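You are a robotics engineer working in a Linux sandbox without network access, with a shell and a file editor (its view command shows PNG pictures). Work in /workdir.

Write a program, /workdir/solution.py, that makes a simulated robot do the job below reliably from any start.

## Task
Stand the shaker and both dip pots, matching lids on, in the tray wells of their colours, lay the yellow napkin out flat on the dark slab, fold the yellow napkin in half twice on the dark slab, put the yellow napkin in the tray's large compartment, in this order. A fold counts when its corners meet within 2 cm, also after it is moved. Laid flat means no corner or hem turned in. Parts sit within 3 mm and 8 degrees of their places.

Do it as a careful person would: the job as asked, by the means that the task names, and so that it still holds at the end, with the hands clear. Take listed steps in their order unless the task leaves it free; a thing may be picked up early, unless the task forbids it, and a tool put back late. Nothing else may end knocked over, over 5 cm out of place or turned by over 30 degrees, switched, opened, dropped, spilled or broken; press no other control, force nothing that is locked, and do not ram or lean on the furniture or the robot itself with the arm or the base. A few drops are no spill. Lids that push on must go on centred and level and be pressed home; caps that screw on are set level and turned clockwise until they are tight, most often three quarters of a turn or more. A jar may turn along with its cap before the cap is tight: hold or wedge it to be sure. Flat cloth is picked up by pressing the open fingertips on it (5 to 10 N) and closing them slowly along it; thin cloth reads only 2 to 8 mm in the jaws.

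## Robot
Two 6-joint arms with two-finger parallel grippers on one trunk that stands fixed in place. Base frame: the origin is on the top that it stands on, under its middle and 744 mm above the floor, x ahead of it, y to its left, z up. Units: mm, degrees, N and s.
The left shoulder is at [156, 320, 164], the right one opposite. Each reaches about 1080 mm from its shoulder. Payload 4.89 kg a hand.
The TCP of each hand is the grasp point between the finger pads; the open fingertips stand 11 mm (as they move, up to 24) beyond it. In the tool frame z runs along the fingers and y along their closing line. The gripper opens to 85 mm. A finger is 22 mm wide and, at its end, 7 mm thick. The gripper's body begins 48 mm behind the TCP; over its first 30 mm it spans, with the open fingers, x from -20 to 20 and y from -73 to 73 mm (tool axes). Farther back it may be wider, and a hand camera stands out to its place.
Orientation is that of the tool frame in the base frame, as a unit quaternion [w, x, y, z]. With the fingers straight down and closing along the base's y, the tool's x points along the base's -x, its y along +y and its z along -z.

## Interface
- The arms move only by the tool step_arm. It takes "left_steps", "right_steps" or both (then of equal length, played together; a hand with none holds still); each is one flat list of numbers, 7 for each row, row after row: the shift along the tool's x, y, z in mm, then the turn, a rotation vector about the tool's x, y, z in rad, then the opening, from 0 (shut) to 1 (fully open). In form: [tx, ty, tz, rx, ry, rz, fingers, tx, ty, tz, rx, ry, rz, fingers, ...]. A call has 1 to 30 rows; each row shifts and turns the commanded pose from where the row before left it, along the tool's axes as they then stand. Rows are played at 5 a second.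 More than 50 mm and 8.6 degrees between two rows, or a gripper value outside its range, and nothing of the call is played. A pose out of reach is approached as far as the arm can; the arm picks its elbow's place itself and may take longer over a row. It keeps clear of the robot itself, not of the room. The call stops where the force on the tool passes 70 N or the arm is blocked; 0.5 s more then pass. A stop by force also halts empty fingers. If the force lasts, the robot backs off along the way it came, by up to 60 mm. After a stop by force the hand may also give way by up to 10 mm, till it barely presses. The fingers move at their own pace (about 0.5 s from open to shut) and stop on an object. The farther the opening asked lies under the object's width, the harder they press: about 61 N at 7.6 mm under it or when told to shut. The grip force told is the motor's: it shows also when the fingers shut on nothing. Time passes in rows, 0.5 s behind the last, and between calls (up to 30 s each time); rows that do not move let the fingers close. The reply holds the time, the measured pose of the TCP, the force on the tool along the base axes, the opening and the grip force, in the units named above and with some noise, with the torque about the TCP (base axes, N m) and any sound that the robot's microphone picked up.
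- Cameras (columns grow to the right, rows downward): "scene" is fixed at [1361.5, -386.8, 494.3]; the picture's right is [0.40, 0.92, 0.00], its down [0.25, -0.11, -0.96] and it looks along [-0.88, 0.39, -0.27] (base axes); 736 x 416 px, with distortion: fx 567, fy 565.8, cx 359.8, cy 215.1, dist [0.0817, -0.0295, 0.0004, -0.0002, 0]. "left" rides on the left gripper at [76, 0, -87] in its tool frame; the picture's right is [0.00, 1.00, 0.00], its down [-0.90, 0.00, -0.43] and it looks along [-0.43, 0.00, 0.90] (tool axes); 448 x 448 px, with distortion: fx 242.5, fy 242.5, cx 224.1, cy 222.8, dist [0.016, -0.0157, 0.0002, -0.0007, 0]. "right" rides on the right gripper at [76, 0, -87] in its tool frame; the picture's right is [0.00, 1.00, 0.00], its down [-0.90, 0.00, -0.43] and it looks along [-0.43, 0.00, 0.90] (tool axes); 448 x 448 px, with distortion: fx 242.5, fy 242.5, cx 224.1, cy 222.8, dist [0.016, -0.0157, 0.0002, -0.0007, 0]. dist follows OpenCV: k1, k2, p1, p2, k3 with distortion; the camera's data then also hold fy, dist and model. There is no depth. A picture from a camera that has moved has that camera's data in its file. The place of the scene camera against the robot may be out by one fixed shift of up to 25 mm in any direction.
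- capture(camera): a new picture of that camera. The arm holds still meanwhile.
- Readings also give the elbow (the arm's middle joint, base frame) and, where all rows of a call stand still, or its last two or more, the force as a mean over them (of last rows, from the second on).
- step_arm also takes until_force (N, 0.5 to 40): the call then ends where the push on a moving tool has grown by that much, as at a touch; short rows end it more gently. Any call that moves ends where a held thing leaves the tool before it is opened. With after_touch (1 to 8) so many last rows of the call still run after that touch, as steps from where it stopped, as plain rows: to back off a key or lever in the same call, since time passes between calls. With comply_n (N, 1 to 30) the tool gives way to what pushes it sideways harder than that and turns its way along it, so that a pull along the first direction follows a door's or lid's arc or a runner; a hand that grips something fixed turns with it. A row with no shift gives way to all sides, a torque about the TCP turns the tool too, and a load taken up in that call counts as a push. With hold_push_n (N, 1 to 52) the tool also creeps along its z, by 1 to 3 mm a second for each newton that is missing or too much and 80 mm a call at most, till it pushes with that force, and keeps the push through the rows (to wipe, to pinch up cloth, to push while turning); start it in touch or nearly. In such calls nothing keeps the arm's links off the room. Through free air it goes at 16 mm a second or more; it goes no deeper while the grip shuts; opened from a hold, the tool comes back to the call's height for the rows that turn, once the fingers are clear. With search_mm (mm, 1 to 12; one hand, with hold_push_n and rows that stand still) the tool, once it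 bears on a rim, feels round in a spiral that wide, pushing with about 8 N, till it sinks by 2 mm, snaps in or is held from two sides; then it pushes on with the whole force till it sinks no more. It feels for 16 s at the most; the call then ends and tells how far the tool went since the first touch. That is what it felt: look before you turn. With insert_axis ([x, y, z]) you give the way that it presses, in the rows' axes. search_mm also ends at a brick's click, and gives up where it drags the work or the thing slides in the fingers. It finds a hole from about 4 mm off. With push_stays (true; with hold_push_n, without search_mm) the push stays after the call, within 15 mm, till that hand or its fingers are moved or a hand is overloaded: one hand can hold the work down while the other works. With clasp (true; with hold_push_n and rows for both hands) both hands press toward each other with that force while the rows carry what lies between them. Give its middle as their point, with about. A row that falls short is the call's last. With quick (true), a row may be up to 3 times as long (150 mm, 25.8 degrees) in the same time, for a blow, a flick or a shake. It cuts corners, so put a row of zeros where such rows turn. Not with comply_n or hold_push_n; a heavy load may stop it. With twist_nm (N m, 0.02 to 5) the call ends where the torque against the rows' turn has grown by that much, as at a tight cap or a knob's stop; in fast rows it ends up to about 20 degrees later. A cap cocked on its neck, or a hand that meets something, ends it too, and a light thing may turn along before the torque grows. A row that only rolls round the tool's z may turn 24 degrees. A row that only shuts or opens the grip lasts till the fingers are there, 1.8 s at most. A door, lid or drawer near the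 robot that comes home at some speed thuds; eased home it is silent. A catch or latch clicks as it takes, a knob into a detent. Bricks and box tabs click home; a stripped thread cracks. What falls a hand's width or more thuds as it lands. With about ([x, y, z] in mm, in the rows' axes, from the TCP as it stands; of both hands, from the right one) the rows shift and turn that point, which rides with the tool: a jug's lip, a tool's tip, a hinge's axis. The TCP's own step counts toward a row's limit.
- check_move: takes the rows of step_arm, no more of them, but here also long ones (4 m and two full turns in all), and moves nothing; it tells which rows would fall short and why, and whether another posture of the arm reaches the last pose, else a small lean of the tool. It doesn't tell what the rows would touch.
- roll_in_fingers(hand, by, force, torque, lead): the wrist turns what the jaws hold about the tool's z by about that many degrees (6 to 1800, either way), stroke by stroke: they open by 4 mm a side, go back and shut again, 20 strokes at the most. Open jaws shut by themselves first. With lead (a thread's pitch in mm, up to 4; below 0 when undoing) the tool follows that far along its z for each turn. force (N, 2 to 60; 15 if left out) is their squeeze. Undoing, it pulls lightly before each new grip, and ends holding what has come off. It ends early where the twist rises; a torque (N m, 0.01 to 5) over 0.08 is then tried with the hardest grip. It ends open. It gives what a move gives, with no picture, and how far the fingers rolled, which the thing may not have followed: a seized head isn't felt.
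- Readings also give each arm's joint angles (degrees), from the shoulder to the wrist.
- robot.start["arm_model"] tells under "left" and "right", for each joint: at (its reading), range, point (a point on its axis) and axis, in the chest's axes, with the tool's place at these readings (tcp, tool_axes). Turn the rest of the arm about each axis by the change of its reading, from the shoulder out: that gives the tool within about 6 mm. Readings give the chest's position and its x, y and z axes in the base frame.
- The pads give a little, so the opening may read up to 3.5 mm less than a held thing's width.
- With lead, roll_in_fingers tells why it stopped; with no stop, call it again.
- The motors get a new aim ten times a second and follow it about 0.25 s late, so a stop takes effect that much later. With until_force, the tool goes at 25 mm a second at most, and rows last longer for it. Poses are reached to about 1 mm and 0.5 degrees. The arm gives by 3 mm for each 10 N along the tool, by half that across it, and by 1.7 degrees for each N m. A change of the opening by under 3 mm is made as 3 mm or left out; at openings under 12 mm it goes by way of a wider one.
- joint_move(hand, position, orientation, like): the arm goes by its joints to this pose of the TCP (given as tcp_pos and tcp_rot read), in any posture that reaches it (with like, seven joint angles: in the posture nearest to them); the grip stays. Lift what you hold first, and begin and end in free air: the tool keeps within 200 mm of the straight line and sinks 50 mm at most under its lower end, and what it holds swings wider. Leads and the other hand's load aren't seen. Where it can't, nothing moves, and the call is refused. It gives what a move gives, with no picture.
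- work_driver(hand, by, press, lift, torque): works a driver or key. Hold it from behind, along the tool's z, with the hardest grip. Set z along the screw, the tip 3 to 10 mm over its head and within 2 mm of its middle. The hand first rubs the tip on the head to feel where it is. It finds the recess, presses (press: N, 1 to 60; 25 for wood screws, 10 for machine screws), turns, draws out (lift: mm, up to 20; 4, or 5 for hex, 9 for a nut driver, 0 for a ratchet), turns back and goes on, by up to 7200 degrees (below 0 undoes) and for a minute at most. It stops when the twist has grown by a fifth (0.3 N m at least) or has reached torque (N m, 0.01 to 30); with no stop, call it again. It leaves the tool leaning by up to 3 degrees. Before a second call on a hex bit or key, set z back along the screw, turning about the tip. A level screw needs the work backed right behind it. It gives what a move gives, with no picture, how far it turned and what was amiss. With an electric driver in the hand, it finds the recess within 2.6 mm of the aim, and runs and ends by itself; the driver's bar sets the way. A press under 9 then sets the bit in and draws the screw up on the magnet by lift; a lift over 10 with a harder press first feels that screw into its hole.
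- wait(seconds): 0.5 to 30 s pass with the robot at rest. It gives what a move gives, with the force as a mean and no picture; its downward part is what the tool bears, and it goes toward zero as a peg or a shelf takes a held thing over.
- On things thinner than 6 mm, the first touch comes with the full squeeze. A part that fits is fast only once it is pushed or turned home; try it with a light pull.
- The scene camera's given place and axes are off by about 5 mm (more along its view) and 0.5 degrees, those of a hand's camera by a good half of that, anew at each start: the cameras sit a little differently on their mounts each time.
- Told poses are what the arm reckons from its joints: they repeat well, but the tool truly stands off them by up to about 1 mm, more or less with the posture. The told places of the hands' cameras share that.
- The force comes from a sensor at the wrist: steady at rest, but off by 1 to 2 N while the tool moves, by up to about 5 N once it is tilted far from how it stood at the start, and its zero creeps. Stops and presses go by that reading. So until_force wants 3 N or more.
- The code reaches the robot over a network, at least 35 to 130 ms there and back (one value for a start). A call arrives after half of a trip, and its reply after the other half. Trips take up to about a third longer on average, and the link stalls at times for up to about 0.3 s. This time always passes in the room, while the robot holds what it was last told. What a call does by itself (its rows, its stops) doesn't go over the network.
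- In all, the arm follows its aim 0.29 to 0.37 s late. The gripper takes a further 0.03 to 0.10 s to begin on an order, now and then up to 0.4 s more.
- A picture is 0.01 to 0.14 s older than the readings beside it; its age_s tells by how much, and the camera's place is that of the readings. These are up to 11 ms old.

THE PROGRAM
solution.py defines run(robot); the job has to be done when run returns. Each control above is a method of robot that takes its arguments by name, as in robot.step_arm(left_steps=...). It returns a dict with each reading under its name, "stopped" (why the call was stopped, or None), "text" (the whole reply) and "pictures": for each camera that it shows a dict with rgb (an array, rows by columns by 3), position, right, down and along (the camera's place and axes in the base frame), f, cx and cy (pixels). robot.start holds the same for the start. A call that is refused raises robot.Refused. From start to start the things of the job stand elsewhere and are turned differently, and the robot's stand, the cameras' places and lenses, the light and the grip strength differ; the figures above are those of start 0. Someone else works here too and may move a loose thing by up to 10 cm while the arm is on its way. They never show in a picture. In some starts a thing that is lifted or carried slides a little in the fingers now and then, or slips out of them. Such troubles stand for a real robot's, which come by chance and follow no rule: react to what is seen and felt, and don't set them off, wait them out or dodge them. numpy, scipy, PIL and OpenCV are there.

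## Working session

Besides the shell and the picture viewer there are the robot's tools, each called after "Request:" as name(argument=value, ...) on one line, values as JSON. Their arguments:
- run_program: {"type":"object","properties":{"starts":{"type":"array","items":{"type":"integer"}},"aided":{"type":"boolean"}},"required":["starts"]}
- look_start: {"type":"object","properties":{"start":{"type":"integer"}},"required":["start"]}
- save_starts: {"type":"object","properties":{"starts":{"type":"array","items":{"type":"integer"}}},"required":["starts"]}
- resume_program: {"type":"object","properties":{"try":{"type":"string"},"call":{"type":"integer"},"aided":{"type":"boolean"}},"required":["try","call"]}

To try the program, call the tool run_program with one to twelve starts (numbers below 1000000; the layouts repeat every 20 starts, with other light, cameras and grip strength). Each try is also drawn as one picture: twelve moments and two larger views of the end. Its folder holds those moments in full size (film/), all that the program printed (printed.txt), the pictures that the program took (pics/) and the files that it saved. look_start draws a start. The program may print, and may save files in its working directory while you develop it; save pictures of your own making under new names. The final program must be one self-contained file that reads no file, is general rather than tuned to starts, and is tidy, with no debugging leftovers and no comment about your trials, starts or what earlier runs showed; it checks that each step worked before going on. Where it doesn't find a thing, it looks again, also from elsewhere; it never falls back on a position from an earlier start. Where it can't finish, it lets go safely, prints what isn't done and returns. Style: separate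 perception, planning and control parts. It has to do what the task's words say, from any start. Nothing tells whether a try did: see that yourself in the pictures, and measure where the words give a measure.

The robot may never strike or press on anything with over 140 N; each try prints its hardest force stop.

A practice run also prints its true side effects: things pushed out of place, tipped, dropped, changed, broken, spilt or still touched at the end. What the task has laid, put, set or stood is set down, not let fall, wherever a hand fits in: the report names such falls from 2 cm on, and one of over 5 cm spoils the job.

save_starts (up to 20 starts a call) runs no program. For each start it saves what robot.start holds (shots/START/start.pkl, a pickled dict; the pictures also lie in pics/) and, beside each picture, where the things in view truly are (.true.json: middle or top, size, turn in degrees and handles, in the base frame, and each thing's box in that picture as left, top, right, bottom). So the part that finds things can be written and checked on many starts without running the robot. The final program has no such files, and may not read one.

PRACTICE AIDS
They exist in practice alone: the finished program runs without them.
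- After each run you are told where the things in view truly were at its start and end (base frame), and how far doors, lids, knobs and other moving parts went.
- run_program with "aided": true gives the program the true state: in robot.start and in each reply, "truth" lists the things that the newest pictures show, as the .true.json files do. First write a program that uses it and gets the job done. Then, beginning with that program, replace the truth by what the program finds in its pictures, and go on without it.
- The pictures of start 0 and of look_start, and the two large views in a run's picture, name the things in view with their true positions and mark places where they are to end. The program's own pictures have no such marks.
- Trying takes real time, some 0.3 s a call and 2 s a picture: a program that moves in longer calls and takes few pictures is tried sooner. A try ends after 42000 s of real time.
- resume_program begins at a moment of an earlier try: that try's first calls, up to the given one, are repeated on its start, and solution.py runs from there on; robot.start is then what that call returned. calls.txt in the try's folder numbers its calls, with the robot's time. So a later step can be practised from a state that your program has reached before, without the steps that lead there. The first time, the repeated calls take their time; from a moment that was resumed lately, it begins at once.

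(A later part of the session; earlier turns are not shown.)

```bash
cd /workdir && cat src/10_view.py src/20_napkin.py src/55_eyes.py
```

```text
# ======================================================================================
# Perception: pictures
# ======================================================================================

class Camera:
    """The geometry of a picture. `mount` corrects the camera's place (mm) and axes (degrees), along its own axes."""

    def __init__(self, picture, mount=(0.0,) * 6):
        axes = np.stack([picture["right"], picture["down"], picture["along"]], -1).astype(float)
        self.origin = np.asarray(picture["position"], float) + axes @ mount[:3]
        self.axes = axes @ Rotation.from_rotvec(np.radians(mount[3:])).as_matrix()
        self.focal = np.array([picture["f"], picture.get("fy", picture["f"])], float)
        self.centre = np.array([picture["cx"], picture["cy"]], float)
        self.distortion = np.array(picture.get("dist", np.zeros(5)), float)

    def pixels(self, places):
        x, y, z = np.moveaxis((places - self.origin) @ self.axes, -1, 0)
        x, y = x / np.maximum(z, 1e-3), y / np.maximum(z, 1e-3)
        k1, k2, p1, p2, k3 = self.distortion
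        r2 = np.minimum(x * x + y * y, 2.2)
        gain = 1 + r2 * (k1 + r2 * (k2 + r2 * k3)) + 2 * np.clip(p1 * y + p2 * x, -0.1, 0.1)
        return np.stack([x * gain + p2 * r2, y * gain + p1 * r2], -1) * self.focal + self.centre

    def on_level(self, pixels, z):
        """The places at a height that pixels look at."""
        lens = np.array([[self.focal[0], 0, self.centre[0]], [0, self.focal[1], self.centre[1]], [0, 0, 1]])
        flat = cv2.undistortPoints(np.reshape(pixels, (-1, 1, 2)).astype(float), lens, self.distortion)[:, 0]
        rays = np.c_[flat, np.ones(len(flat))] @ self.axes.T
        return self.origin + rays * ((z - self.origin[2]) / np.minimum(rays[:, 2:], -1e-3))

    def pixel_size(self, place):
        return np.linalg.norm(place - self.origin) / self.focal[0]


class View(Camera):
    """A hand camera's picture, balanced by the colour `white`, with the open gripper and `robot_parts` blanked."""

    def __init__(self, picture, mount=(0.0,) * 6, white=1.0, robot_parts=None):
        super().__init__(picture, mount)
        self.rgb = (np.asarray(picture["rgb"]) / white).astype(np.float32)
        pixels = np.stack(np.indices(self.rgb.shape[:2])[::-1], -1)
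        x, y = np.moveaxis((pixels - self.centre) / self.focal, -1, 0)
        self.rgb[y > np.interp(abs(x), [0.27, 0.3, 0.55, 0.8], [0.58, 0.1, 0.1, 0.3])] = np.nan
        if robot_parts is not None:
            coarse = pixels[2::4, 2::4]
            ends = self.on_level(coarse, 50.0)
            gaps = gap(capsules([(self.origin + 0 * ends, ends, 3)]), robot_parts).reshape(coarse.shape[:2])
            self.rgb[cv2.resize(gaps, self.rgb.shape[1::-1]) < 0] = np.nan

    def colours(self, places):
        """The colours seen at a two-dimensional array of places; NaN where they aren't shown."""
        pixels = np.clip(self.pixels(places), -9, 9999).astype(np.float32)
        return cv2.remap(self.rgb, pixels, None, cv2.INTER_LINEAR, borderValue=(np.nan,) * 3)


def level_grid(centre, half, step, z):
    """Places on a level grid: x grows with the rows and y with the columns."""
    xs, ys = (np.arange(-reach, reach + step / 2, step) for reach in np.broadcast_to(half, 2))
    return np.stack([*np.meshgrid(centre[0] + xs, centre[1] + ys, indexing="ij"), np.full((len(xs), len(ys)), z)], -1)


def tone(colours):
    """Colours on a scale on which a step doesn't depend on the light."""
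    return np.log(colours + 8.0)


def tint(colours, name):
    """How surely (0 to 1) colours are of the named kind."""
    tones = tone(colours)
    warm, gold = tones[..., 0] - tones[..., 1], tones[..., 1] - tones[..., 2]
    red = ramp(warm - np.interp(gold, (0, 0.4, 1.4), (0, 0.32, 0.62)), 0.08, 0.25)
    if name == "red":
        return red
    if name == "green":
        return ramp(-warm, 0.05, 0.15) * ramp(gold, 0.03, 0.16)
    if name == "grey":
        return ramp(np.hypot(warm, gold), 0.3, 0.15)
    return ramp(gold, 0.12, 0.25) * ramp(warm, 0.0, 0.06) * (1 - red)


def edge_points(view, places, outward, reach, brighter_outside=False):
    """The sharpest step in colour along each line through `places`, and how strong it is."""
    pixel = view.pixel_size(places.mean(0))
    offsets = np.arange(-reach - 2 * pixel, reach + 2 * pixel, pixel / 4)
    seen = view.colours(places[:, None] + outward[:, None] * offsets[:, None]) + 8.0
    slopes = ndimage.gaussian_filter1d(seen, 3, axis=1, order=1, mode="nearest") / seen.mean(1, keepdims=True)
    steps = np.nan_to_num(slopes.mean(-1) if brighter_outside else np.linalg.norm(slopes, axis=-1))[:, 8:-8]
    best = steps.argmax(1)
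    return places + outward * offsets[8 + best, None], 4 * steps.max(1) * (best > 0) * (best < steps.shape[1] - 1)


# ======================================================================================
# Perception: the slab, the table and the cameras' mounts
# ======================================================================================

class Square(namedtuple("Square", "centre yaw half")):
    """A level square."""

    def axes(self):
        return turn(UP, self.yaw)

    def beyond(self, places):
        """How far places lie outside the square; below 0 inside."""
        return abs((places[..., :2] - self.centre[:2]) @ self.axes()[:2, :2]).max(-1) - self.half

    def outline(self, per_side):
        outward = np.repeat([at_height(heading(self.yaw + 90 * side), 0) for side in range(4)], per_side, axis=0)
        along = np.tile(np.linspace(-0.93, 0.93, per_side), 4)[:, None] * np.cross(UP, outward)
        return self.centre + self.half * (outward + along), outward


def find_slab(view):
    """The dark square on the light table, roughly; None if the view doesn't show it."""
    centres = level_grid((330, 0), (220, 320), 10, 0.0).reshape(-1, 1, 3)
    best, least = None, 0.22
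    for yaw in range(-45, 45, 3):
        rim, outward = Square(np.zeros(3), yaw, 210.0).outline(10)
        steps = tone(view.colours(centres + rim + 11 * outward)) - tone(view.colours(centres + rim - 11 * outward))
        scores = np.clip(np.nan_to_num(steps[..., 0]), -0.2, 0.6).mean(1)
        if scores.max() > least:
            best, least = Square(centres[scores.argmax(), 0], yaw, 210.0), scores.max()
    return best


def calibrate(pictures, slab):
    """The slab and the hand cameras' mounts that bring its edges together in all (hand, picture) pairs."""
    def unpack(values):
        return Square(values[:3], values[3], values[4]), dict(zip(HANDS, values[5:].reshape(2, 6)))

    def misses(values):
        slab, mounts = unpack(values)
        off_edge = [slab.beyond(Camera(picture, mounts[hand]).on_level(pixels, slab.centre[2]))
                    for (hand, picture), pixels in zip(pictures, edges) if len(pixels)]
        return np.concatenate([*off_edge, values[2:3] / 8, values[5:] / np.tile([2, 2, 6, 0.3, 0.3, 0.3], 2)])

    values = np.array([*slab.centre, slab.yaw, slab.half, *np.zeros(12)])
    for reach, slack in ((22, 3.0), (8, 1.0), (4, 0.5)):
        slab, mounts = unpack(values)
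        edges = []
        for hand, picture in pictures:
            view = View(picture, mounts[hand])
            points, strengths = edge_points(view, *slab.outline(40), reach, brighter_outside=True)
            edges.append(view.pixels(points[strengths > 0.1]))
        values = optimize.least_squares(misses, values, loss="cauchy", f_scale=slack, x_scale="jac").x
    return unpack(values)


def table_white(views, slab):
    """The colour of the table beside the slab, by which a camera's pictures are balanced."""
    rim, outward = slab.outline(40)
    seen = np.vstack([view.colours((rim + 8 * outward)[None])[0][edge_points(view, rim, outward, 4, True)[1] > 0.1]
                      for view in views])
    return np.nanmedian(seen / seen.mean(-1, keepdims=True), axis=0)


def find_brink(views, slab):
    """How far the table's front edge lies ahead of the slab's middle; None if the views don't show it."""
    rim, ahead = (side[:40] for side in slab.outline(40))
    edges = [edge_points(view, rim + 85 * ahead, -ahead, 78, brighter_outside=True) for view in views]
    points = np.vstack([points[strengths > 0.08] for points, strengths in edges])
    return float(np.median((points - slab.centre) @ ahead[0])) if len(points) > 20 else None


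def find_wall(views, slab):
    """The table's left end, beyond which no arm may go, as (normal, distance); None if the views don't show it."""
    ahead, left = slab.axes().T[:2]
    reaches = np.arange(slab.half + 60, 1000, 3.0)
    places = slab.centre + reaches[:, None, None] * left + np.linspace(-slab.half, slab.half, 40)[:, None] * ahead
    drops = np.array([(tone(view.colours(places - 7 * left)) - tone(view.colours(places + 7 * left))).min(-1)
                      for view in views])
    scores = np.clip(np.nan_to_num(np.fmax.reduce(drops)), 0, 0.45).mean(1)
    ends = np.flatnonzero(scores > 0.33)
    return (left, left @ slab.centre + reaches[ends[-1]] - 12) if len(ends) else None


# ======================================================================================
# Perception: the napkin
# ======================================================================================

# A straight stretch of the outline, with the cloth on its left; `square` tells at which ends it makes a right angle.
Edge = namedtuple("Edge", "start end square")


def fit_line(points):
    """A place on the line through points, and its direction from the first of them toward the last."""
    direction, place = cv2.fitLine(points.astype(np.float32), cv2.DIST_L1, 0, 0.01, 0.01).reshape(2, 2).astype(float)
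    return place, direction * np.copysign(1, direction @ (points[-1] - points[0]))


def find_napkin(views, grid, on_wood):
    """The napkin on a grid of 1 mm, if the views show all of it. `on_wood` marks where the ground is yellowish too."""
    colours = np.array([cv2.GaussianBlur(view.colours(grid), (5, 5), 1.0) for view in views])
    seen = np.isfinite(colours).all(-1)
    colours = np.take_along_axis(np.nan_to_num(colours), seen.argmax(0)[None, ..., None], axis=0)[0]
    red, green, blue = np.moveaxis(tone(colours), -1, 0)
    gold = (green - blue) * (red - green > -0.04) * (red - green < 0.8 * (green - blue))
    full = np.sort(gold, axis=None)[-9000]
    cloth = np.uint8(gold > full * np.where(on_wood, 0.76, 0.5))
    cloth = cv2.morphologyEx(cv2.morphologyEx(cloth, cv2.MORPH_OPEN, disc(3)), cv2.MORPH_CLOSE, disc(5))
    outlines = cv2.findContours(cloth, cv2.RETR_EXTERNAL, cv2.CHAIN_APPROX_NONE)[0]
    if full < 0.55 or not outlines:
        return None
    cells = tuple(max(outlines, key=cv2.contourArea)[:, 0, ::-1].T)
    napkin = Napkin(grid[cells][:, :2])
    return napkin if napkin.area > 8000 and ndimage.binary_erosion(seen.any(0), iterations=3)[cells].all() else None


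class Napkin:
    """The napkin as its outline, which runs counterclockwise, shows it from above."""

    def __init__(self, outline):
        self.outline = outline
        self.contour = outline.astype(np.float32)
        moments = cv2.moments(self.contour[:, None])
        self.area = moments["m00"]
        self.centre = np.array([moments["m10"], moments["m01"]]) / self.area

    def depth(self, place):
        """How far a place lies inside the outline."""
        return cv2.pointPolygonTest(self.contour, (float(place[0]), float(place[1])), True)

    def chord(self, place, direction):
        """How far the cloth reaches back (below 0) and ahead from a place along a direction."""
        offsets = self.outline - place
        sides = offsets @ left_of(direction) > 0
        crossings = offsets[sides != np.roll(sides, 1)] @ direction
        if self.depth(place) < 1:
            return np.zeros(2)
        return np.array([crossings[crossings < 0].max(), crossings[crossings > 0].min()])

    def edges(self, band):
        """The straight stretches of the outline, cut to where a band of this depth along them is all cloth."""
        bends = cv2.approxPolyDP(self.contour, 8, True)[:, 0]
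        marks = sorted(np.linalg.norm(self.outline - bend, axis=1).argmin() for bend in bends)
        for begin, end in zip(marks, marks[1:] + [marks[0] + len(self.outline)]):
            points = self.outline.take(range(begin + 8, end - 8), axis=0, mode="wrap")
            if len(points) > 50:
                place, along = fit_line(points)
                rim, shallow, middle, deep = (self.chord(place + depth * left_of(along), along) for depth in (6, 25, band, 85))
                back, ahead = max(rim[0], shallow[0], middle[0]), min(rim[1], shallow[1], middle[1])
                square = (abs(deep - shallow) < 14) & (abs(middle - shallow) < 12) & (abs(rim - shallow) < 25)
                yield Edge(place + back * along, place + ahead * along, square)

    def hems(self, yaw, side):
        """The boxes of the whole cloth behind each hem that lies open from corner to corner and faces about a heading."""
        for start, end, _ in self.edges(25):
            facing = bearing(end - start) - 90
            if self.area > 0.55 * side ** 2 and 0.8 * side < span(start, end) < 1.08 * side and abs(wrap(facing - yaw)) < 50:
                yield (start + end) / 2 - side / 2 * heading(facing), facing, side, span(start, end)

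    def corners(self):
        """The corners of the four-sided figure that the outline follows best."""
        corners = cv2.boxPoints(cv2.minAreaRect(self.contour)).astype(float)
        for reach in (40, 14, 7):
            lines = []
            for start, end in zip(corners, np.roll(corners, -1, axis=0)):
                along, offsets = unit(end - start), self.outline - (start + end) / 2
                near = (abs(offsets @ along) < 0.4 * span(start, end)) & (abs(offsets @ left_of(along)) < reach)
                place, along = fit_line(self.outline[near]) if near.sum() > 30 else (start, along)
                lines.append([*left_of(along), -left_of(along) @ place])
            crossings = np.cross(np.roll(lines, 1, axis=0), lines)
            corners = crossings[:, :2] / crossings[:, 2:]
        return corners

    def box(self, yaw):
        """The smallest rectangle round the outline: its middle, its axis nearest to a heading, its length that way, its width."""
        centre, sides, angle = cv2.minAreaRect(self.contour)
        axis = yaw + wrap(angle - yaw, 90)
        return (np.array(centre), axis, *(sides if abs(wrap(axis - angle, 180)) < 45 else sides[::-1]))

    def is_flat(self, slack=1.0):
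        """Whether it shows as a full square, with no corner or hem turned in. `slack` widens the limits."""
        corners, (centre, yaw, *sides) = self.corners(), self.box(0)
        chords = np.array([[np.ptp(self.chord(centre + aside * heading(way + 90), heading(way)))
                            for aside in np.linspace(-1, 1, 5) * (width / 2 - 28)] for way, width in zip((yaw + 90, yaw), sides)])
        flaws = (np.ptp(chords, axis=1).max() / 15, np.ptp(chords.mean(1)) / 10, -min(map(self.depth, corners)) / 11.5,
                 abs(span(*corners[::2]) - span(*corners[1::2])) / 25,
                 (1.007 - self.area / cv2.contourArea(corners.astype(np.float32))) / 0.01)
        return max(flaws) < slack

    def tips(self, way, inset):
        """Places so far behind the outline's tips, with the headings of these, from the tip that lies some way on."""
        for off in (0, 90, -90, 180):
            offsets = self.outline - self.centre
            tip = self.outline[(offsets @ heading(way + off) + np.linalg.norm(offsets, axis=1)).argmax()]
            near = self.outline[np.linalg.norm(self.outline - tip, axis=1) < 1.3 * inset]
            outward = unit(tip - near.mean(0))
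            if self.depth(tip - inset * outward) > 10:
                yield tip - inset * outward, bearing(outward)


class Eyes:
    """Takes the hand cameras to where they are needed, and keeps the site up to date with what they show."""

    CALIBRATION_VIEWS = ((-90, 400, 17), (0, 430, 40), (90, 400, 17), (180, 330, 5))  # yaw, distance, tilt
    THINGS = (("red", "pot"), ("green", "pot"), ("red", "lid"), ("green", "lid"), ("grey", "shaker"))

    def __init__(self, arms):
        self.arms, self.planner, self.site = arms, arms.planner, arms.planner.site
        self.mounts = {hand: np.zeros(6) for hand in HANDS}
        self.whites = {hand: 1.0 for hand in HANDS}
        self.overviews = []

    def view(self, hand):
        own, other = (arm_shape(side, self.arms.joints(side))[1] for side in (hand, OTHER[hand]))
        return View(self.arms.picture(hand), self.mounts[hand], self.whites[hand], joined(part(own, ARM), other, TRUNK))

    def aim_at(self, target, distance, hands=None, yaws=range(0, 360, 20), tilts=(17, 32, 2), sight=17):
        """Brings a camera to look at a place, from above if it can. Returns its hand, or None."""
        hands = hands or (HANDS if target[1] > 150 else HANDS[::-1])
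        for tilt, hand, _ in itertools.product(tilts, hands, range(2)):
            rots = np.array([tool_rot(yaw, tilt) for yaw in yaws])
            pose = self.planner.view_pose(hand, np.asarray(target, float), distance, self.arms.joints(hand), rots, sight)
            if pose is not None:
                try:
                    self.arms.travel({hand: pose}, cone=view_cone(pose, target))
                    return hand
                except NoWay:
                    continue
        return None

    def look(self, target, distance, **how):
        """A view of a place, in a list that is empty if no camera gets there."""
        hand = self.aim_at(target, distance, **how)
        return [self.view(hand)] if hand else []

    def _assume_wall(self, normal):
        """Till the table's end has been seen, the room is taken to end where the left arm does."""
        links = arm_shape("left", self.arms.joints("left"))[1]
        self.site.wall = normal, (np.maximum(links.starts @ normal, links.ends @ normal) + links.radii).max() + 18

    def find_bearings(self):
        """Finds the slab, and by its edges the table's height and how the cameras truly sit."""
        self._assume_wall(np.array([0.0, 1.0, 0.0]))
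        slab = first(find_slab(view) for side in (-40, 140, -200) for view in self.look((320, side, 0), 520))
        if slab is None:
            raise Trouble("the dark slab isn't to be seen")
        self._assume_wall(slab.axes()[:, 1])
        pictures = [(hand, self.arms.picture(hand)) for hand in HANDS[::-1] for yaw, distance, tilt in self.CALIBRATION_VIEWS
                    if self.aim_at(slab.centre, distance, [hand], MIRROR[hand][1] * (yaw + np.arange(-40, 41, 20)), (tilt, 17))]
        self.site.slab, self.mounts = calibrate(pictures, slab)
        self.site.level = self.site.slab.centre[2]
        views = {hand: [View(picture, self.mounts[hand]) for side, picture in pictures if side == hand] for hand in HANDS}
        self.whites = {hand: table_white(views[hand], self.site.slab) if views[hand] else 1.0 for hand in HANDS}
        self.site.brink = find_brink(views["left"] + views["right"], self.site.slab)

    def survey(self):
        """Looks over the whole table, each time from other places, and finds its end."""
        slab, self.overviews = self.site.slab, []
        for ahead, left in ((0, 430), (-200, 130), (20, -130), (-200, -350), (60, -450)):
            target = slab.centre + slab.axes() @ at_height((ahead, left) + self.planner.random.uniform(-30, 30, 2), 0)
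            self.overviews += self.look(target, 500)
        self.site.wall = find_wall(self.overviews, slab) or self.site.wall

    def take_stock(self):
        """Finds the tray and all things anew, and makes sure of each from close by."""
        self.survey()
        site, grid = self.site, self.site.grid()
        pattern = site.tray or tray_from_wells(site.level * UP, at_height((2 * WELL_PITCH, 0), site.level), 90)
        guess = find_tray(self.overviews, grid, pattern, ["well", "pot", "lid"] if site.tray else ["well"])
        tray = guess and first(measure_tray(view, guess) for view in self.look(guess.wells["grey"].foot, 290))
        if tray is None:
            raise Trouble("the tray isn't to be seen")
        site.tray, site.things = tray, {key: in_place(tray, key) for key in site.seated}
        for key in self.THINGS:
            if key not in site.seated:
                guesses = likely_things(self.overviews, grid, site.free_room(grid) < 20, *key, tray.scale)
                guesses = [guess._replace(foot=site.ground(guess.foot)) for guess in guesses] + [in_place(tray, key)]
                found = first(measure_thing(view, guess) for guess in guesses for view in self.look(guess.circle(), 270))
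                if found:
                    site.things[key] = found

    def see_napkin(self, place, reach):
        """The napkin from above, which is thought to lie within a reach of a place; else it is sought farther."""
        site, views = self.site, []
        squarely = site.slab.yaw + np.add.outer((0, 90, 180, 270), (-15, 0, 15)).ravel()
        for distance, off in ((max(2.35 * reach, 280), 0), (520, 0), (520, 130), (520, 130), (520, 200)):
            target = site.ground(place[:2] + off * heading(self.planner.random.uniform(0, 360)))
            views += (self.look(target, distance, yaws=squarely, tilts=(8, 20), sight=8)
                      or self.look(target, distance, tilts=(8, 20, 32), sight=8))
            grid = level_grid(place, 600, 1.0, site.ground(place)[2] + 3)
            napkin = views and find_napkin(views, grid, site.on_tray(grid))
            if napkin:
                return napkin
        raise Trouble("the napkin isn't to be seen")
```

```bash
cd /workdir && cat src/50_control.py src/52_draping.py src/60_rigid.py
```

```text
# ======================================================================================
# Control
# ======================================================================================

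def pose_of(stop):
    """A hand's part of a station is a pose, or a pose with an opening."""
    return stop if isinstance(stop, Pose) else stop[0]


class Arms:
    """Turns poses in the base frame into the robot's relative steps, and keeps its latest readings."""

    MAX_ROWS = 30
    GIVE = 0.22  # mm by which a hand on cloth yields to each newton
    FELL_SHORT = "fell short"

    def __init__(self, robot, planner):
        self.robot = robot
        self.planner = planner
        self.readings = robot.start
        self.aim = {hand: self.pose(hand) for hand in HANDS}
        self.opening = {hand: 0.0 if self.readings[hand + "_grip_force"] > 5 else min(self.width(hand), FULL_OPENING)
                        for hand in HANDS}

    def pose(self, hand):
        w, x, y, z = self.readings[hand + "_tcp_rot"]
        return Pose(np.array(self.readings[hand + "_tcp_pos"], float), Rotation.from_quat([x, y, z, w]).as_matrix())

    def width(self, hand):
        return float(self.readings[hand + "_width"])

    def squeeze(self, hand):
        return float(self.readings[hand + "_grip_force"])

    def force(self, hand):
        return np.array(self.readings[hand + "_ft_force"], float)

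    def joints(self, hand):
        reckoned = arm_joints(hand, self.aim[hand])
        return np.delete(self.readings[hand + "_joint angles"], 2) if np.isnan(reckoned).any() else reckoned

    def wait(self, seconds=0.5):
        self.readings = self.robot.wait(seconds=seconds)

    def picture(self, camera):
        return self.robot.capture(camera=camera)["pictures"][camera]

    def _rows(self, hand, path):
        rows, last = [], self.aim[hand]
        for pose, opening in path:
            rows += [*(last.rot.T @ (pose.pos - last.pos)), *Rotation.from_matrix(last.rot.T @ pose.rot).as_rotvec(),
                     np.clip(opening / FULL_OPENING, 0, 1)]
            last = pose
        return [float(value) for value in rows]

    def _rebase(self, hands, trust):
        for hand in hands:
            self.aim[hand] = between(self.aim[hand], self.pose(hand), trust)

    def _astray(self, hand):
        pose, aim = self.pose(hand), self.aim[hand]
        slack = 0.5 * np.linalg.norm(self.force(hand))
        return np.linalg.norm(pose.pos - aim.pos) > 7 + slack or angle_between(pose.rot, aim.rot) > 3 + slack / 2

    def play(self, paths, **options):
        """Plays one (pose, opening) a row for each hand. Returns why it stopped early, or None."""
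        for start in range(0, len(next(iter(paths.values()))), self.MAX_ROWS):
            parts = {hand: path[start:start + self.MAX_ROWS] for hand, path in paths.items()}
            steps = {hand + "_steps": self._rows(hand, part) for hand, part in parts.items()}
            self.readings = self.robot.step_arm(**steps, **options)
            stopped = self.readings["stopped"]
            for hand, part in parts.items():
                self.aim[hand], self.opening[hand] = part[-1]
            if not stopped and not options and any(map(self._astray, parts)):
                self.wait()
                stopped = self.FELL_SHORT if any(map(self._astray, parts)) else None
            if stopped or options:
                self._rebase(parts, 1.0)
            if stopped:
                return stopped
        return None

    def glide(self, *stations, step=45.0, gradual=False, **options):
        """Straight moves through stations, each {hand: pose} or {hand: (pose, opening)}, at `step` mm a row.

        The fingers take a new opening at once, or `gradual`ly along the way.
        """
        now = {hand: (self.aim[hand], self.opening[hand]) for station in stations for hand in station}
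        paths = {hand: [] for hand in now}
        for station in stations:
            goal = {**now, **{hand: (to, now[hand][1]) if isinstance(to, Pose) else to for hand, to in station.items()}}
            rows = int(np.ceil(max(max(np.linalg.norm(goal[hand][0].pos - now[hand][0].pos) / step,
                                       angle_between(goal[hand][0].rot, now[hand][0].rot) / 8.0, 1) for hand in now)))
            for hand in now:
                (start, was), (end, opening) = now[hand], goal[hand]
                paths[hand] += [(between(start, end, share), opening + gradual * (1 - share) * (was - opening))
                                for share in np.linspace(0, 1, rows + 1)[1:]]
            now = goal
        return self.play(paths, **options)

    def move(self, *stations, **how):
        """A glide through free air, where a stop is trouble."""
        stopped = self.glide(*stations, **how)
        if stopped:
            raise (NoWay if stopped == self.FELL_SHORT else Trouble)("a move " + stopped)
        self._rebase(stations[-1], 0.5)

    def grip(self, openings):
        return self.play({hand: [(self.aim[hand], opening)] * 2 for hand, opening in openings.items()})

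    def touch(self, hand, depth, force=3.0, step=3.0):
        """Goes straight down till the tool meets something. Returns whether it did."""
        return bool(self.glide({hand: shifted(self.aim[hand], -depth * UP)}, step=step, until_force=force))

    def press(self, hands, force):
        """Lowers hands from just over the table till each bears on it with this force, or a little more."""
        self.wait()
        free = {hand: self.force(hand)[2] for hand in hands}
        for _ in range(14):
            missing = {hand: force - self.force(hand)[2] + free[hand] for hand in hands}
            downs = {hand: 0 if -4 < lack < 1 else 1.5 if lack > force - 0.5 else self.GIVE * lack for hand, lack in missing.items()}
            if not any(downs.values()):
                return
            self.play({hand: [(shifted(self.aim[hand], -down * UP), self.opening[hand])] * 3 for hand, down in downs.items()})

    def bearing_point(self, hand, height):
        """Presses down lightly and backs off; the change in the load tells where, at a height, the tool bears."""
        start, loads = self.aim[hand], []
        for rise in (-1.5, 2.5):
            self.play({hand: [(shifted(start, rise * UP), self.opening[hand])] * 4})
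            loads.append(np.append(self.force(hand), self.readings[hand + "_wrist_torque"]))
        force, torque = np.split(loads[0] - loads[1], 2)
        lever = (height - start.pos[2]) * force[:2] + left_of(torque)
        return at_height(start.pos[:2] + lever / max(force[2], 1.0), height)

    def rise(self, *hands):
        """Lifts hands straight up to the height for travel."""
        top = self.planner.site.level + TRAVEL_HEIGHT + 30
        low = {hand: shifted(self.aim[hand], (top - self.aim[hand].pos[2]) * UP)
               for hand in hands if self.aim[hand].pos[2] < top - 20}
        if low:
            self.glide(low)

    def let_go(self):
        """Sets down whatever the hands still hold, opens them and lifts them clear."""
        for hand in HANDS:
            if self.width(hand) > max(self.opening[hand] + 3, 8):
                self.touch(hand, self.aim[hand].pos[2] - self.planner.site.level - 20, force=5, step=5)
        pinching = {hand: shifted(aim, (self.planner.site.level + 40 - aim.pos[2]) * UP)
                    for hand, aim in self.aim.items() if self.width(hand) < 8}
        if pinching:
            self.glide(pinching, step=5, until_force=5)
        self.grip({hand: min(self.width(hand) + 20, FULL_OPENING) for hand in HANDS})
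        self.rise(*HANDS)
        self.grip({hand: FULL_OPENING for hand in HANDS})

    def _swing(self, hand, goal):
        """Takes an arm to a posture by a clear way. Returns whether there was one."""
        if abs(goal - self.joints(hand)).max() < 0.05:
            return True
        route = self.planner.route(hand, self.joints(hand), goal, self.joints(OTHER[hand]))
        if route is None:
            return False
        fine = np.vstack([np.linspace(a, b, int(abs(b - a).max() * 3) + 2) for a, b in zip(route, route[1:])])
        poses, path = [Pose(*pose) for pose in zip(*arm_shape(hand, fine)[0])], [self.aim[hand]]
        for pose, following in zip(poses, poses[1:]):
            if np.linalg.norm(following.pos - path[-1].pos) > 47 or angle_between(following.rot, path[-1].rot) > 7.9:
                path.append(pose)
        try:
            self.move(*[{hand: pose} for pose in path[1:] + poses[-1:] * 3], step=49)
        except NoWay:
            return False
        return True

    def make_way(self, hand, poses, cone):
        """Moves the other arm out of the way of poses that this hand is to take, and out of its camera's cone."""
        other = OTHER[hand]
        work = arm_joints(hand, stack(poses))
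        work = np.vstack([np.linspace(self.joints(hand), work[0], 6), work])
        self.rise(*HANDS)
        self._swing(other, self.planner.best_rest(other, self.joints(other), work, cone))

    def travel(self, station, then=(), cone=None):
        """Takes the hands of a station to their raised poses, and makes sure that they can go on through others."""
        leader = next(iter(station))
        paths = {hand: [(to[hand], 0) if isinstance(to[hand], Pose) else to[hand] for to in then] for hand in station}
        self.make_way(leader, [station[leader], *(pose for pose, _ in paths[leader])], cone)
        for hand, pose in station.items():
            if not self._swing(hand, arm_joints(hand, pose)):
                self._give_up(hand, pose)
        if then:
            steps = {hand + "_steps": self._rows(hand, path) for hand, path in paths.items()}
            short = re.search(r"(left|right) hand would fall short: rows? (\d+)", self.robot.check_move(**steps)["text"])
            if short:
                self._give_up(short[1], paths[short[1]][int(short[2]) - 1][0])

    def _give_up(self, hand, pose):
        self.planner.unreached[hand].append(arm_joints(hand, pose))
        raise NoWay("no clear way for the %s arm" % hand)


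class Draping:
    """Plays the moves of the cloth."""

    SLIDING_PRESSES, PRESSES, HOLD = {1: 9.0, 2: 6.0}, (6.0, 8.0, 10.0), True
    GENTLE_OPENING, LEAST_WIDTH, LEAST_SQUEEZE = 2.0, 1.0, 4.0

    def __init__(self, arms):
        self.arms = arms

    def run(self, move, done):
        """Plays a whole move, and calls `done` with it once the cloth lies. Returns whether the fingers got hold of it."""
        arms, reach = self.arms, move.stations(move.reaching())
        hover, *later = move.stations(move.stances())
        arms.travel({hand: pose for hand, (pose, _) in hover.items()}, later)
        arms.move(*reach, step=25)
        held = (self.slide if isinstance(move, Slide) else self.carry)(move)
        if held:
            done(move)
            self.leave(move)
        else:
            self.follow(reach[::-1], 20)
        arms.grip({hand: FULL_OPENING for hand in move.holds})
        return held

    def carry(self, move):
        """Takes the cloth up, lets it come to rest and lays it on its place."""
        if not (self.scoop if move.grasp.lean else self.take)(move):
            return False
        way, laying = move.stations(move.carrying()), move.stations(move.laying())
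        if isinstance(move, Drape):
            self.follow(way, 30)
            self.secure(move.holds)
            way = laying[:1] * 4
        self.follow(way + laying, move.PACE)
        return True

    def slide(self, move):
        arms, way = self.arms, move.stations(move.carrying())
        arms.press(move.holds, self.SLIDING_PRESSES[len(move.holds)])
        rises = {hand: (arms.aim[hand].pos[2] - pose.pos[2]) * UP for hand, (pose, _) in way[0].items()}
        self.follow([{hand: shifted(station[hand][0], rises[hand]) for hand in rises} for station in way], move.PACE, **dict(hold_push_n=self.SLIDING_PRESSES[len(move.holds)]) if self.HOLD else {})
        return True

    def leave(self, move):
        """Lets go of the cloth, pats it down where it was held and lifts the hands."""
        if move.leaving():
            opened, aside = move.stations(move.leaving())
            self.arms.glide(opened, opened, opened)
            self.follow([aside], 10)
        if move.patting():
            self.follow(move.stations(move.patting()), 6, gradual=True)
        self.follow(move.stations(move.rising()), 25, gradual=True)

    def scoop(self, move):
        """Closes the fingers round the cloth that sticks out over the table's edge. Returns whether all hold."""
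        self.follow(move.stations(move.taking()), 5, gradual=True)
        self.arms.grip({hand: 0 for hand in move.holds})
        return not self.empty(move)

    def empty(self, move):
        return [hand for hand in move.holds if self.arms.width(hand) < self.LEAST_WIDTH]

    def take(self, drape):
        """Pinches the cloth and raises it a little; a hand that comes up empty tries again. Returns whether all hold."""
        arms, empty = self.arms, list(drape.holds)
        *_, ready, low, raised = drape.stations(drape.reaching() + drape.taking())
        for press in self.PRESSES:
            self.pinch(drape.grasp, empty, press)
            if not isinstance(drape, Trail):
                arms.grip({hand: 0 for hand in empty})
            self.follow([raised], 12)
            self.secure(drape.holds)
            empty = self.empty(drape)
            if not empty:
                return True
            arms.grip({hand: drape.grasp.opening for hand in empty})
            arms.glide({**low, **{hand: ready[hand] for hand in empty}}, step=10)
        arms.grip({hand: drape.grasp.opening for hand in drape.holds})
        return False

    def pinch(self, grasp, hands, press):
        """Presses the open fingertips on the cloth and closes them slowly along it, no harder than it takes."""
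        arms = self.arms
        arms.press(hands, press)
        self.close(grasp, hands, self.GENTLE_OPENING)
        arms.glide({hand: shifted(arms.aim[hand], (2 + arms.GIVE * press) * UP) for hand in hands})
        self.secure(hands)

    def close(self, grasp, hands, goal):
        """Closes the fingers step by step, with their tips on one level."""
        arms, start = self.arms, self.arms.opening[hands[0]]

        def closing(aim, opening):
            slide = at_height(grasp.ahead * (opening - start) / grasp.opening * heading(grasp.yaw), 0.7 * (opening < 9))
            return shifted(aim, slide - (tip_reach(opening) - tip_reach(start)) * aim.rot[:, 2]), opening

        openings = np.linspace(start, goal, int((start - goal) / 7) + 2)[1:]
        self.check(arms.play({hand: [closing(arms.aim[hand], opening) for opening in openings] for hand in hands}))

    def secure(self, hands):
        """Shuts those hands fully that don't feel the cloth."""
        loose = {hand: 0 for hand in hands if self.arms.squeeze(hand) < self.LEAST_SQUEEZE}
        if loose:
            self.arms.grip(loose)

    def follow(self, stations, step, **how):
        """Goes through stations, and goes on if a hand falters or the cloth leaves it; any other stop is trouble."""
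        for tries_left in (4, 3, 2, 1, 0):
            stopped = self.arms.glide(*stations, step=step, **how)
            if not (stopped == Arms.FELL_SHORT and tries_left or self.check(stopped)):
                return
            distances = [sum(np.linalg.norm(pose_of(to).pos - self.arms.aim[hand].pos) for hand, to in station.items())
                         for station in stations]
            stations = stations[-max(np.argmin(distances[::-1]), 1):]

    @staticmethod
    def check(stopped):
        """Returns whether a call ended because cloth left a hand; any other stop is trouble."""
        if stopped and "left the tool" not in stopped:
            raise Trouble("a move with the napkin " + stopped)
        return bool(stopped)


# ======================================================================================
# The job: shaker, pots and lids
# ======================================================================================

class Setting:
    """Stands the shaker and the pots in their wells and puts the lids on."""

    ORDER = (("grey", "shaker"), ("red", "pot"), ("green", "pot"), ("red", "lid"), ("green", "lid"))
    TRIES, WAYS, NUDGES = 5, 8, 7

    def __init__(self, eyes):
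        self.eyes, self.arms, self.planner, self.site = eyes, eyes.arms, eyes.planner, eyes.site

    def run(self):
        """Returns the things that are not in their places."""
        seated, stale = self.site.seated, True
        for key in self.ORDER:
            for _ in range(self.TRIES):
                if key in seated or key[1] == "lid" and (key[0], "pot") not in seated:
                    break
                try:
                    if stale:
                        self.eyes.take_stock()
                    self.bring(key)
                    seated.append(key)
                    stale = False
                except Trouble as trouble:
                    print("%s %s: %s" % (*key, trouble))
                    self.arms.let_go()
                    stale = True
        return [key for key in self.ORDER if key not in seated]

    def bring(self, key):
        """Takes a thing to its place by the first way that the arms can go."""
        if key not in self.site.things:
            raise Trouble("it isn't to be seen")
        holder = holder_of(self.site.tray, key)
        for _ in range(self.WAYS):
            thing = self.site.things[key]
            plan = self.plan(thing, holder.seat())
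            try:
                if plan is None:
                    self.pass_over(thing, holder.seat())
                elif self.carry(thing, holder.seat(), *plan, holder):
                    return
            except NoWay:
                continue
        raise Trouble("it doesn't come home")

    def plan(self, thing, foot):
        return self.planner.transfer(thing, foot, {hand: self.arms.joints(hand) for hand in HANDS})

    def pass_over(self, thing, goal):
        """Stands a thing on a bare part of the slab, where it can be gripped anew."""
        for view in self.eyes.look(self.site.slab.centre, 480):
            for spot in bare_spots(view, self.site):
                plan = self.plan(thing, spot)
                if plan and self.plan(thing._replace(foot=spot), goal):
                    return self.carry(thing, spot, *plan)
        raise Trouble("no arm reaches both it and its place")

    def carry(self, thing, foot, hand, take_rot, put_rot, holder=None):
        """Takes a thing to a place, or into its holder there. Returns whether it is seen and felt to sit right."""
        thing = self.take(hand, thing, take_rot)
        try:
            self.hover(hand, thing._replace(foot=foot), put_rot)
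            if holder:
                foot = self.measure(hand, holder).seat()
        except Trouble:
            if self.holds(hand, thing):
                self.hover(hand, thing, take_rot)
                self.put(hand, thing, take_rot, nudges=0)
            raise
        thing = thing._replace(foot=foot)
        proud = self.put(hand, thing, put_rot, self.NUDGES if holder else 0)
        self.site.things[thing.key] = self.measure(hand, thing)
        off = span(self.site.things[thing.key].foot, foot)
        print("put", thing.key, hand, round(np.degrees(np.arcsin(put_rot[2, 0]))), round(proud, 1), round(off, 1))  # DEBUG
        return off < (3.5 if proud < 2.5 else 1.5)

    def hover(self, hand, thing, rot):
        look, *descent = [{hand: pose} for pose in grip_line(thing, rot, self.site.level)]
        self.arms.travel(look, descent)

    def measure(self, hand, thing):
        seen = measure_thing(self.eyes.view(hand), thing)
        if seen is None:
            raise Trouble("the %s %s isn't where it should be" % thing.key)
        return seen

    def holds(self, hand, thing):
        return abs(self.arms.width(hand) - thing.shape.width) < 5.5

    def take(self, hand, thing, rot):
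        """Looks at a thing once more, grips it and lifts it. Returns it as it stood."""
        self.hover(hand, thing, rot)
        thing = self.measure(hand, thing)
        look, over, near, hold = grip_line(thing, rot, self.site.level)
        wide = min(thing.shape.width + GRIP_MARGIN, FULL_OPENING)
        self.arms.move({hand: (over, wide)}, {hand: near}, step=30)
        met = self.arms.glide({hand: hold}, step=5, until_force=6)
        if not met:
            self.arms.grip({hand: thing.shape.width - 10})
        if met or not self.holds(hand, thing):
            self.arms.grip({hand: wide})
            self.arms.move({hand: near}, {hand: over}, {hand: look})
            raise Trouble("the fingers didn't get round it")
        self.arms.move({hand: near}, step=13)
        self.arms.move({hand: over}, {hand: look}, step=35)
        return thing

    def put(self, hand, thing, rot, nudges):
        """Sets the held thing down on its foot's place and lets go. Returns how much too high it came to rest.

        Where it catches on a rim, it is lifted a little and nudged away from the side that bore.
        Where it bears under its middle it stands flat, and has only slid in the fingers.
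        """
        arms = self.arms
        look, over, near, hold = grip_line(thing, rot, self.site.level)
        if not self.holds(hand, thing):
            raise Trouble("it slipped out of the fingers")
        arms.move({hand: over}, {hand: near}, step=30)
        for nudges_left in range(nudges, -1, -1):
            arms.touch(hand, arms.aim[hand].pos[2] - hold.pos[2] + 5, step=1.5)
            off = arms.pose(hand).pos - hold.pos
            if off[2] < 2 or not nudges_left:
                break
            foot = thing.foot + off
            away = foot - arms.bearing_point(hand, foot[2])
            print("nudge", off.round(1), away.round())  # DEBUG
            if np.linalg.norm(away) < 0.35 * thing.shape.girth:
                arms.touch(hand, 8, step=1.5)
                off[2] = 0.0
                break
            arms.glide({hand: shifted(arms.aim[hand], 1.4 * unit(away))})
        arms.grip({hand: thing.shape.width + 16})
        arms.move({hand: shifted(arms.aim[hand], 26 * UP)}, {hand: over}, *[{hand: (look, FULL_OPENING)}] * 3, step=30)
        return off[2]
```

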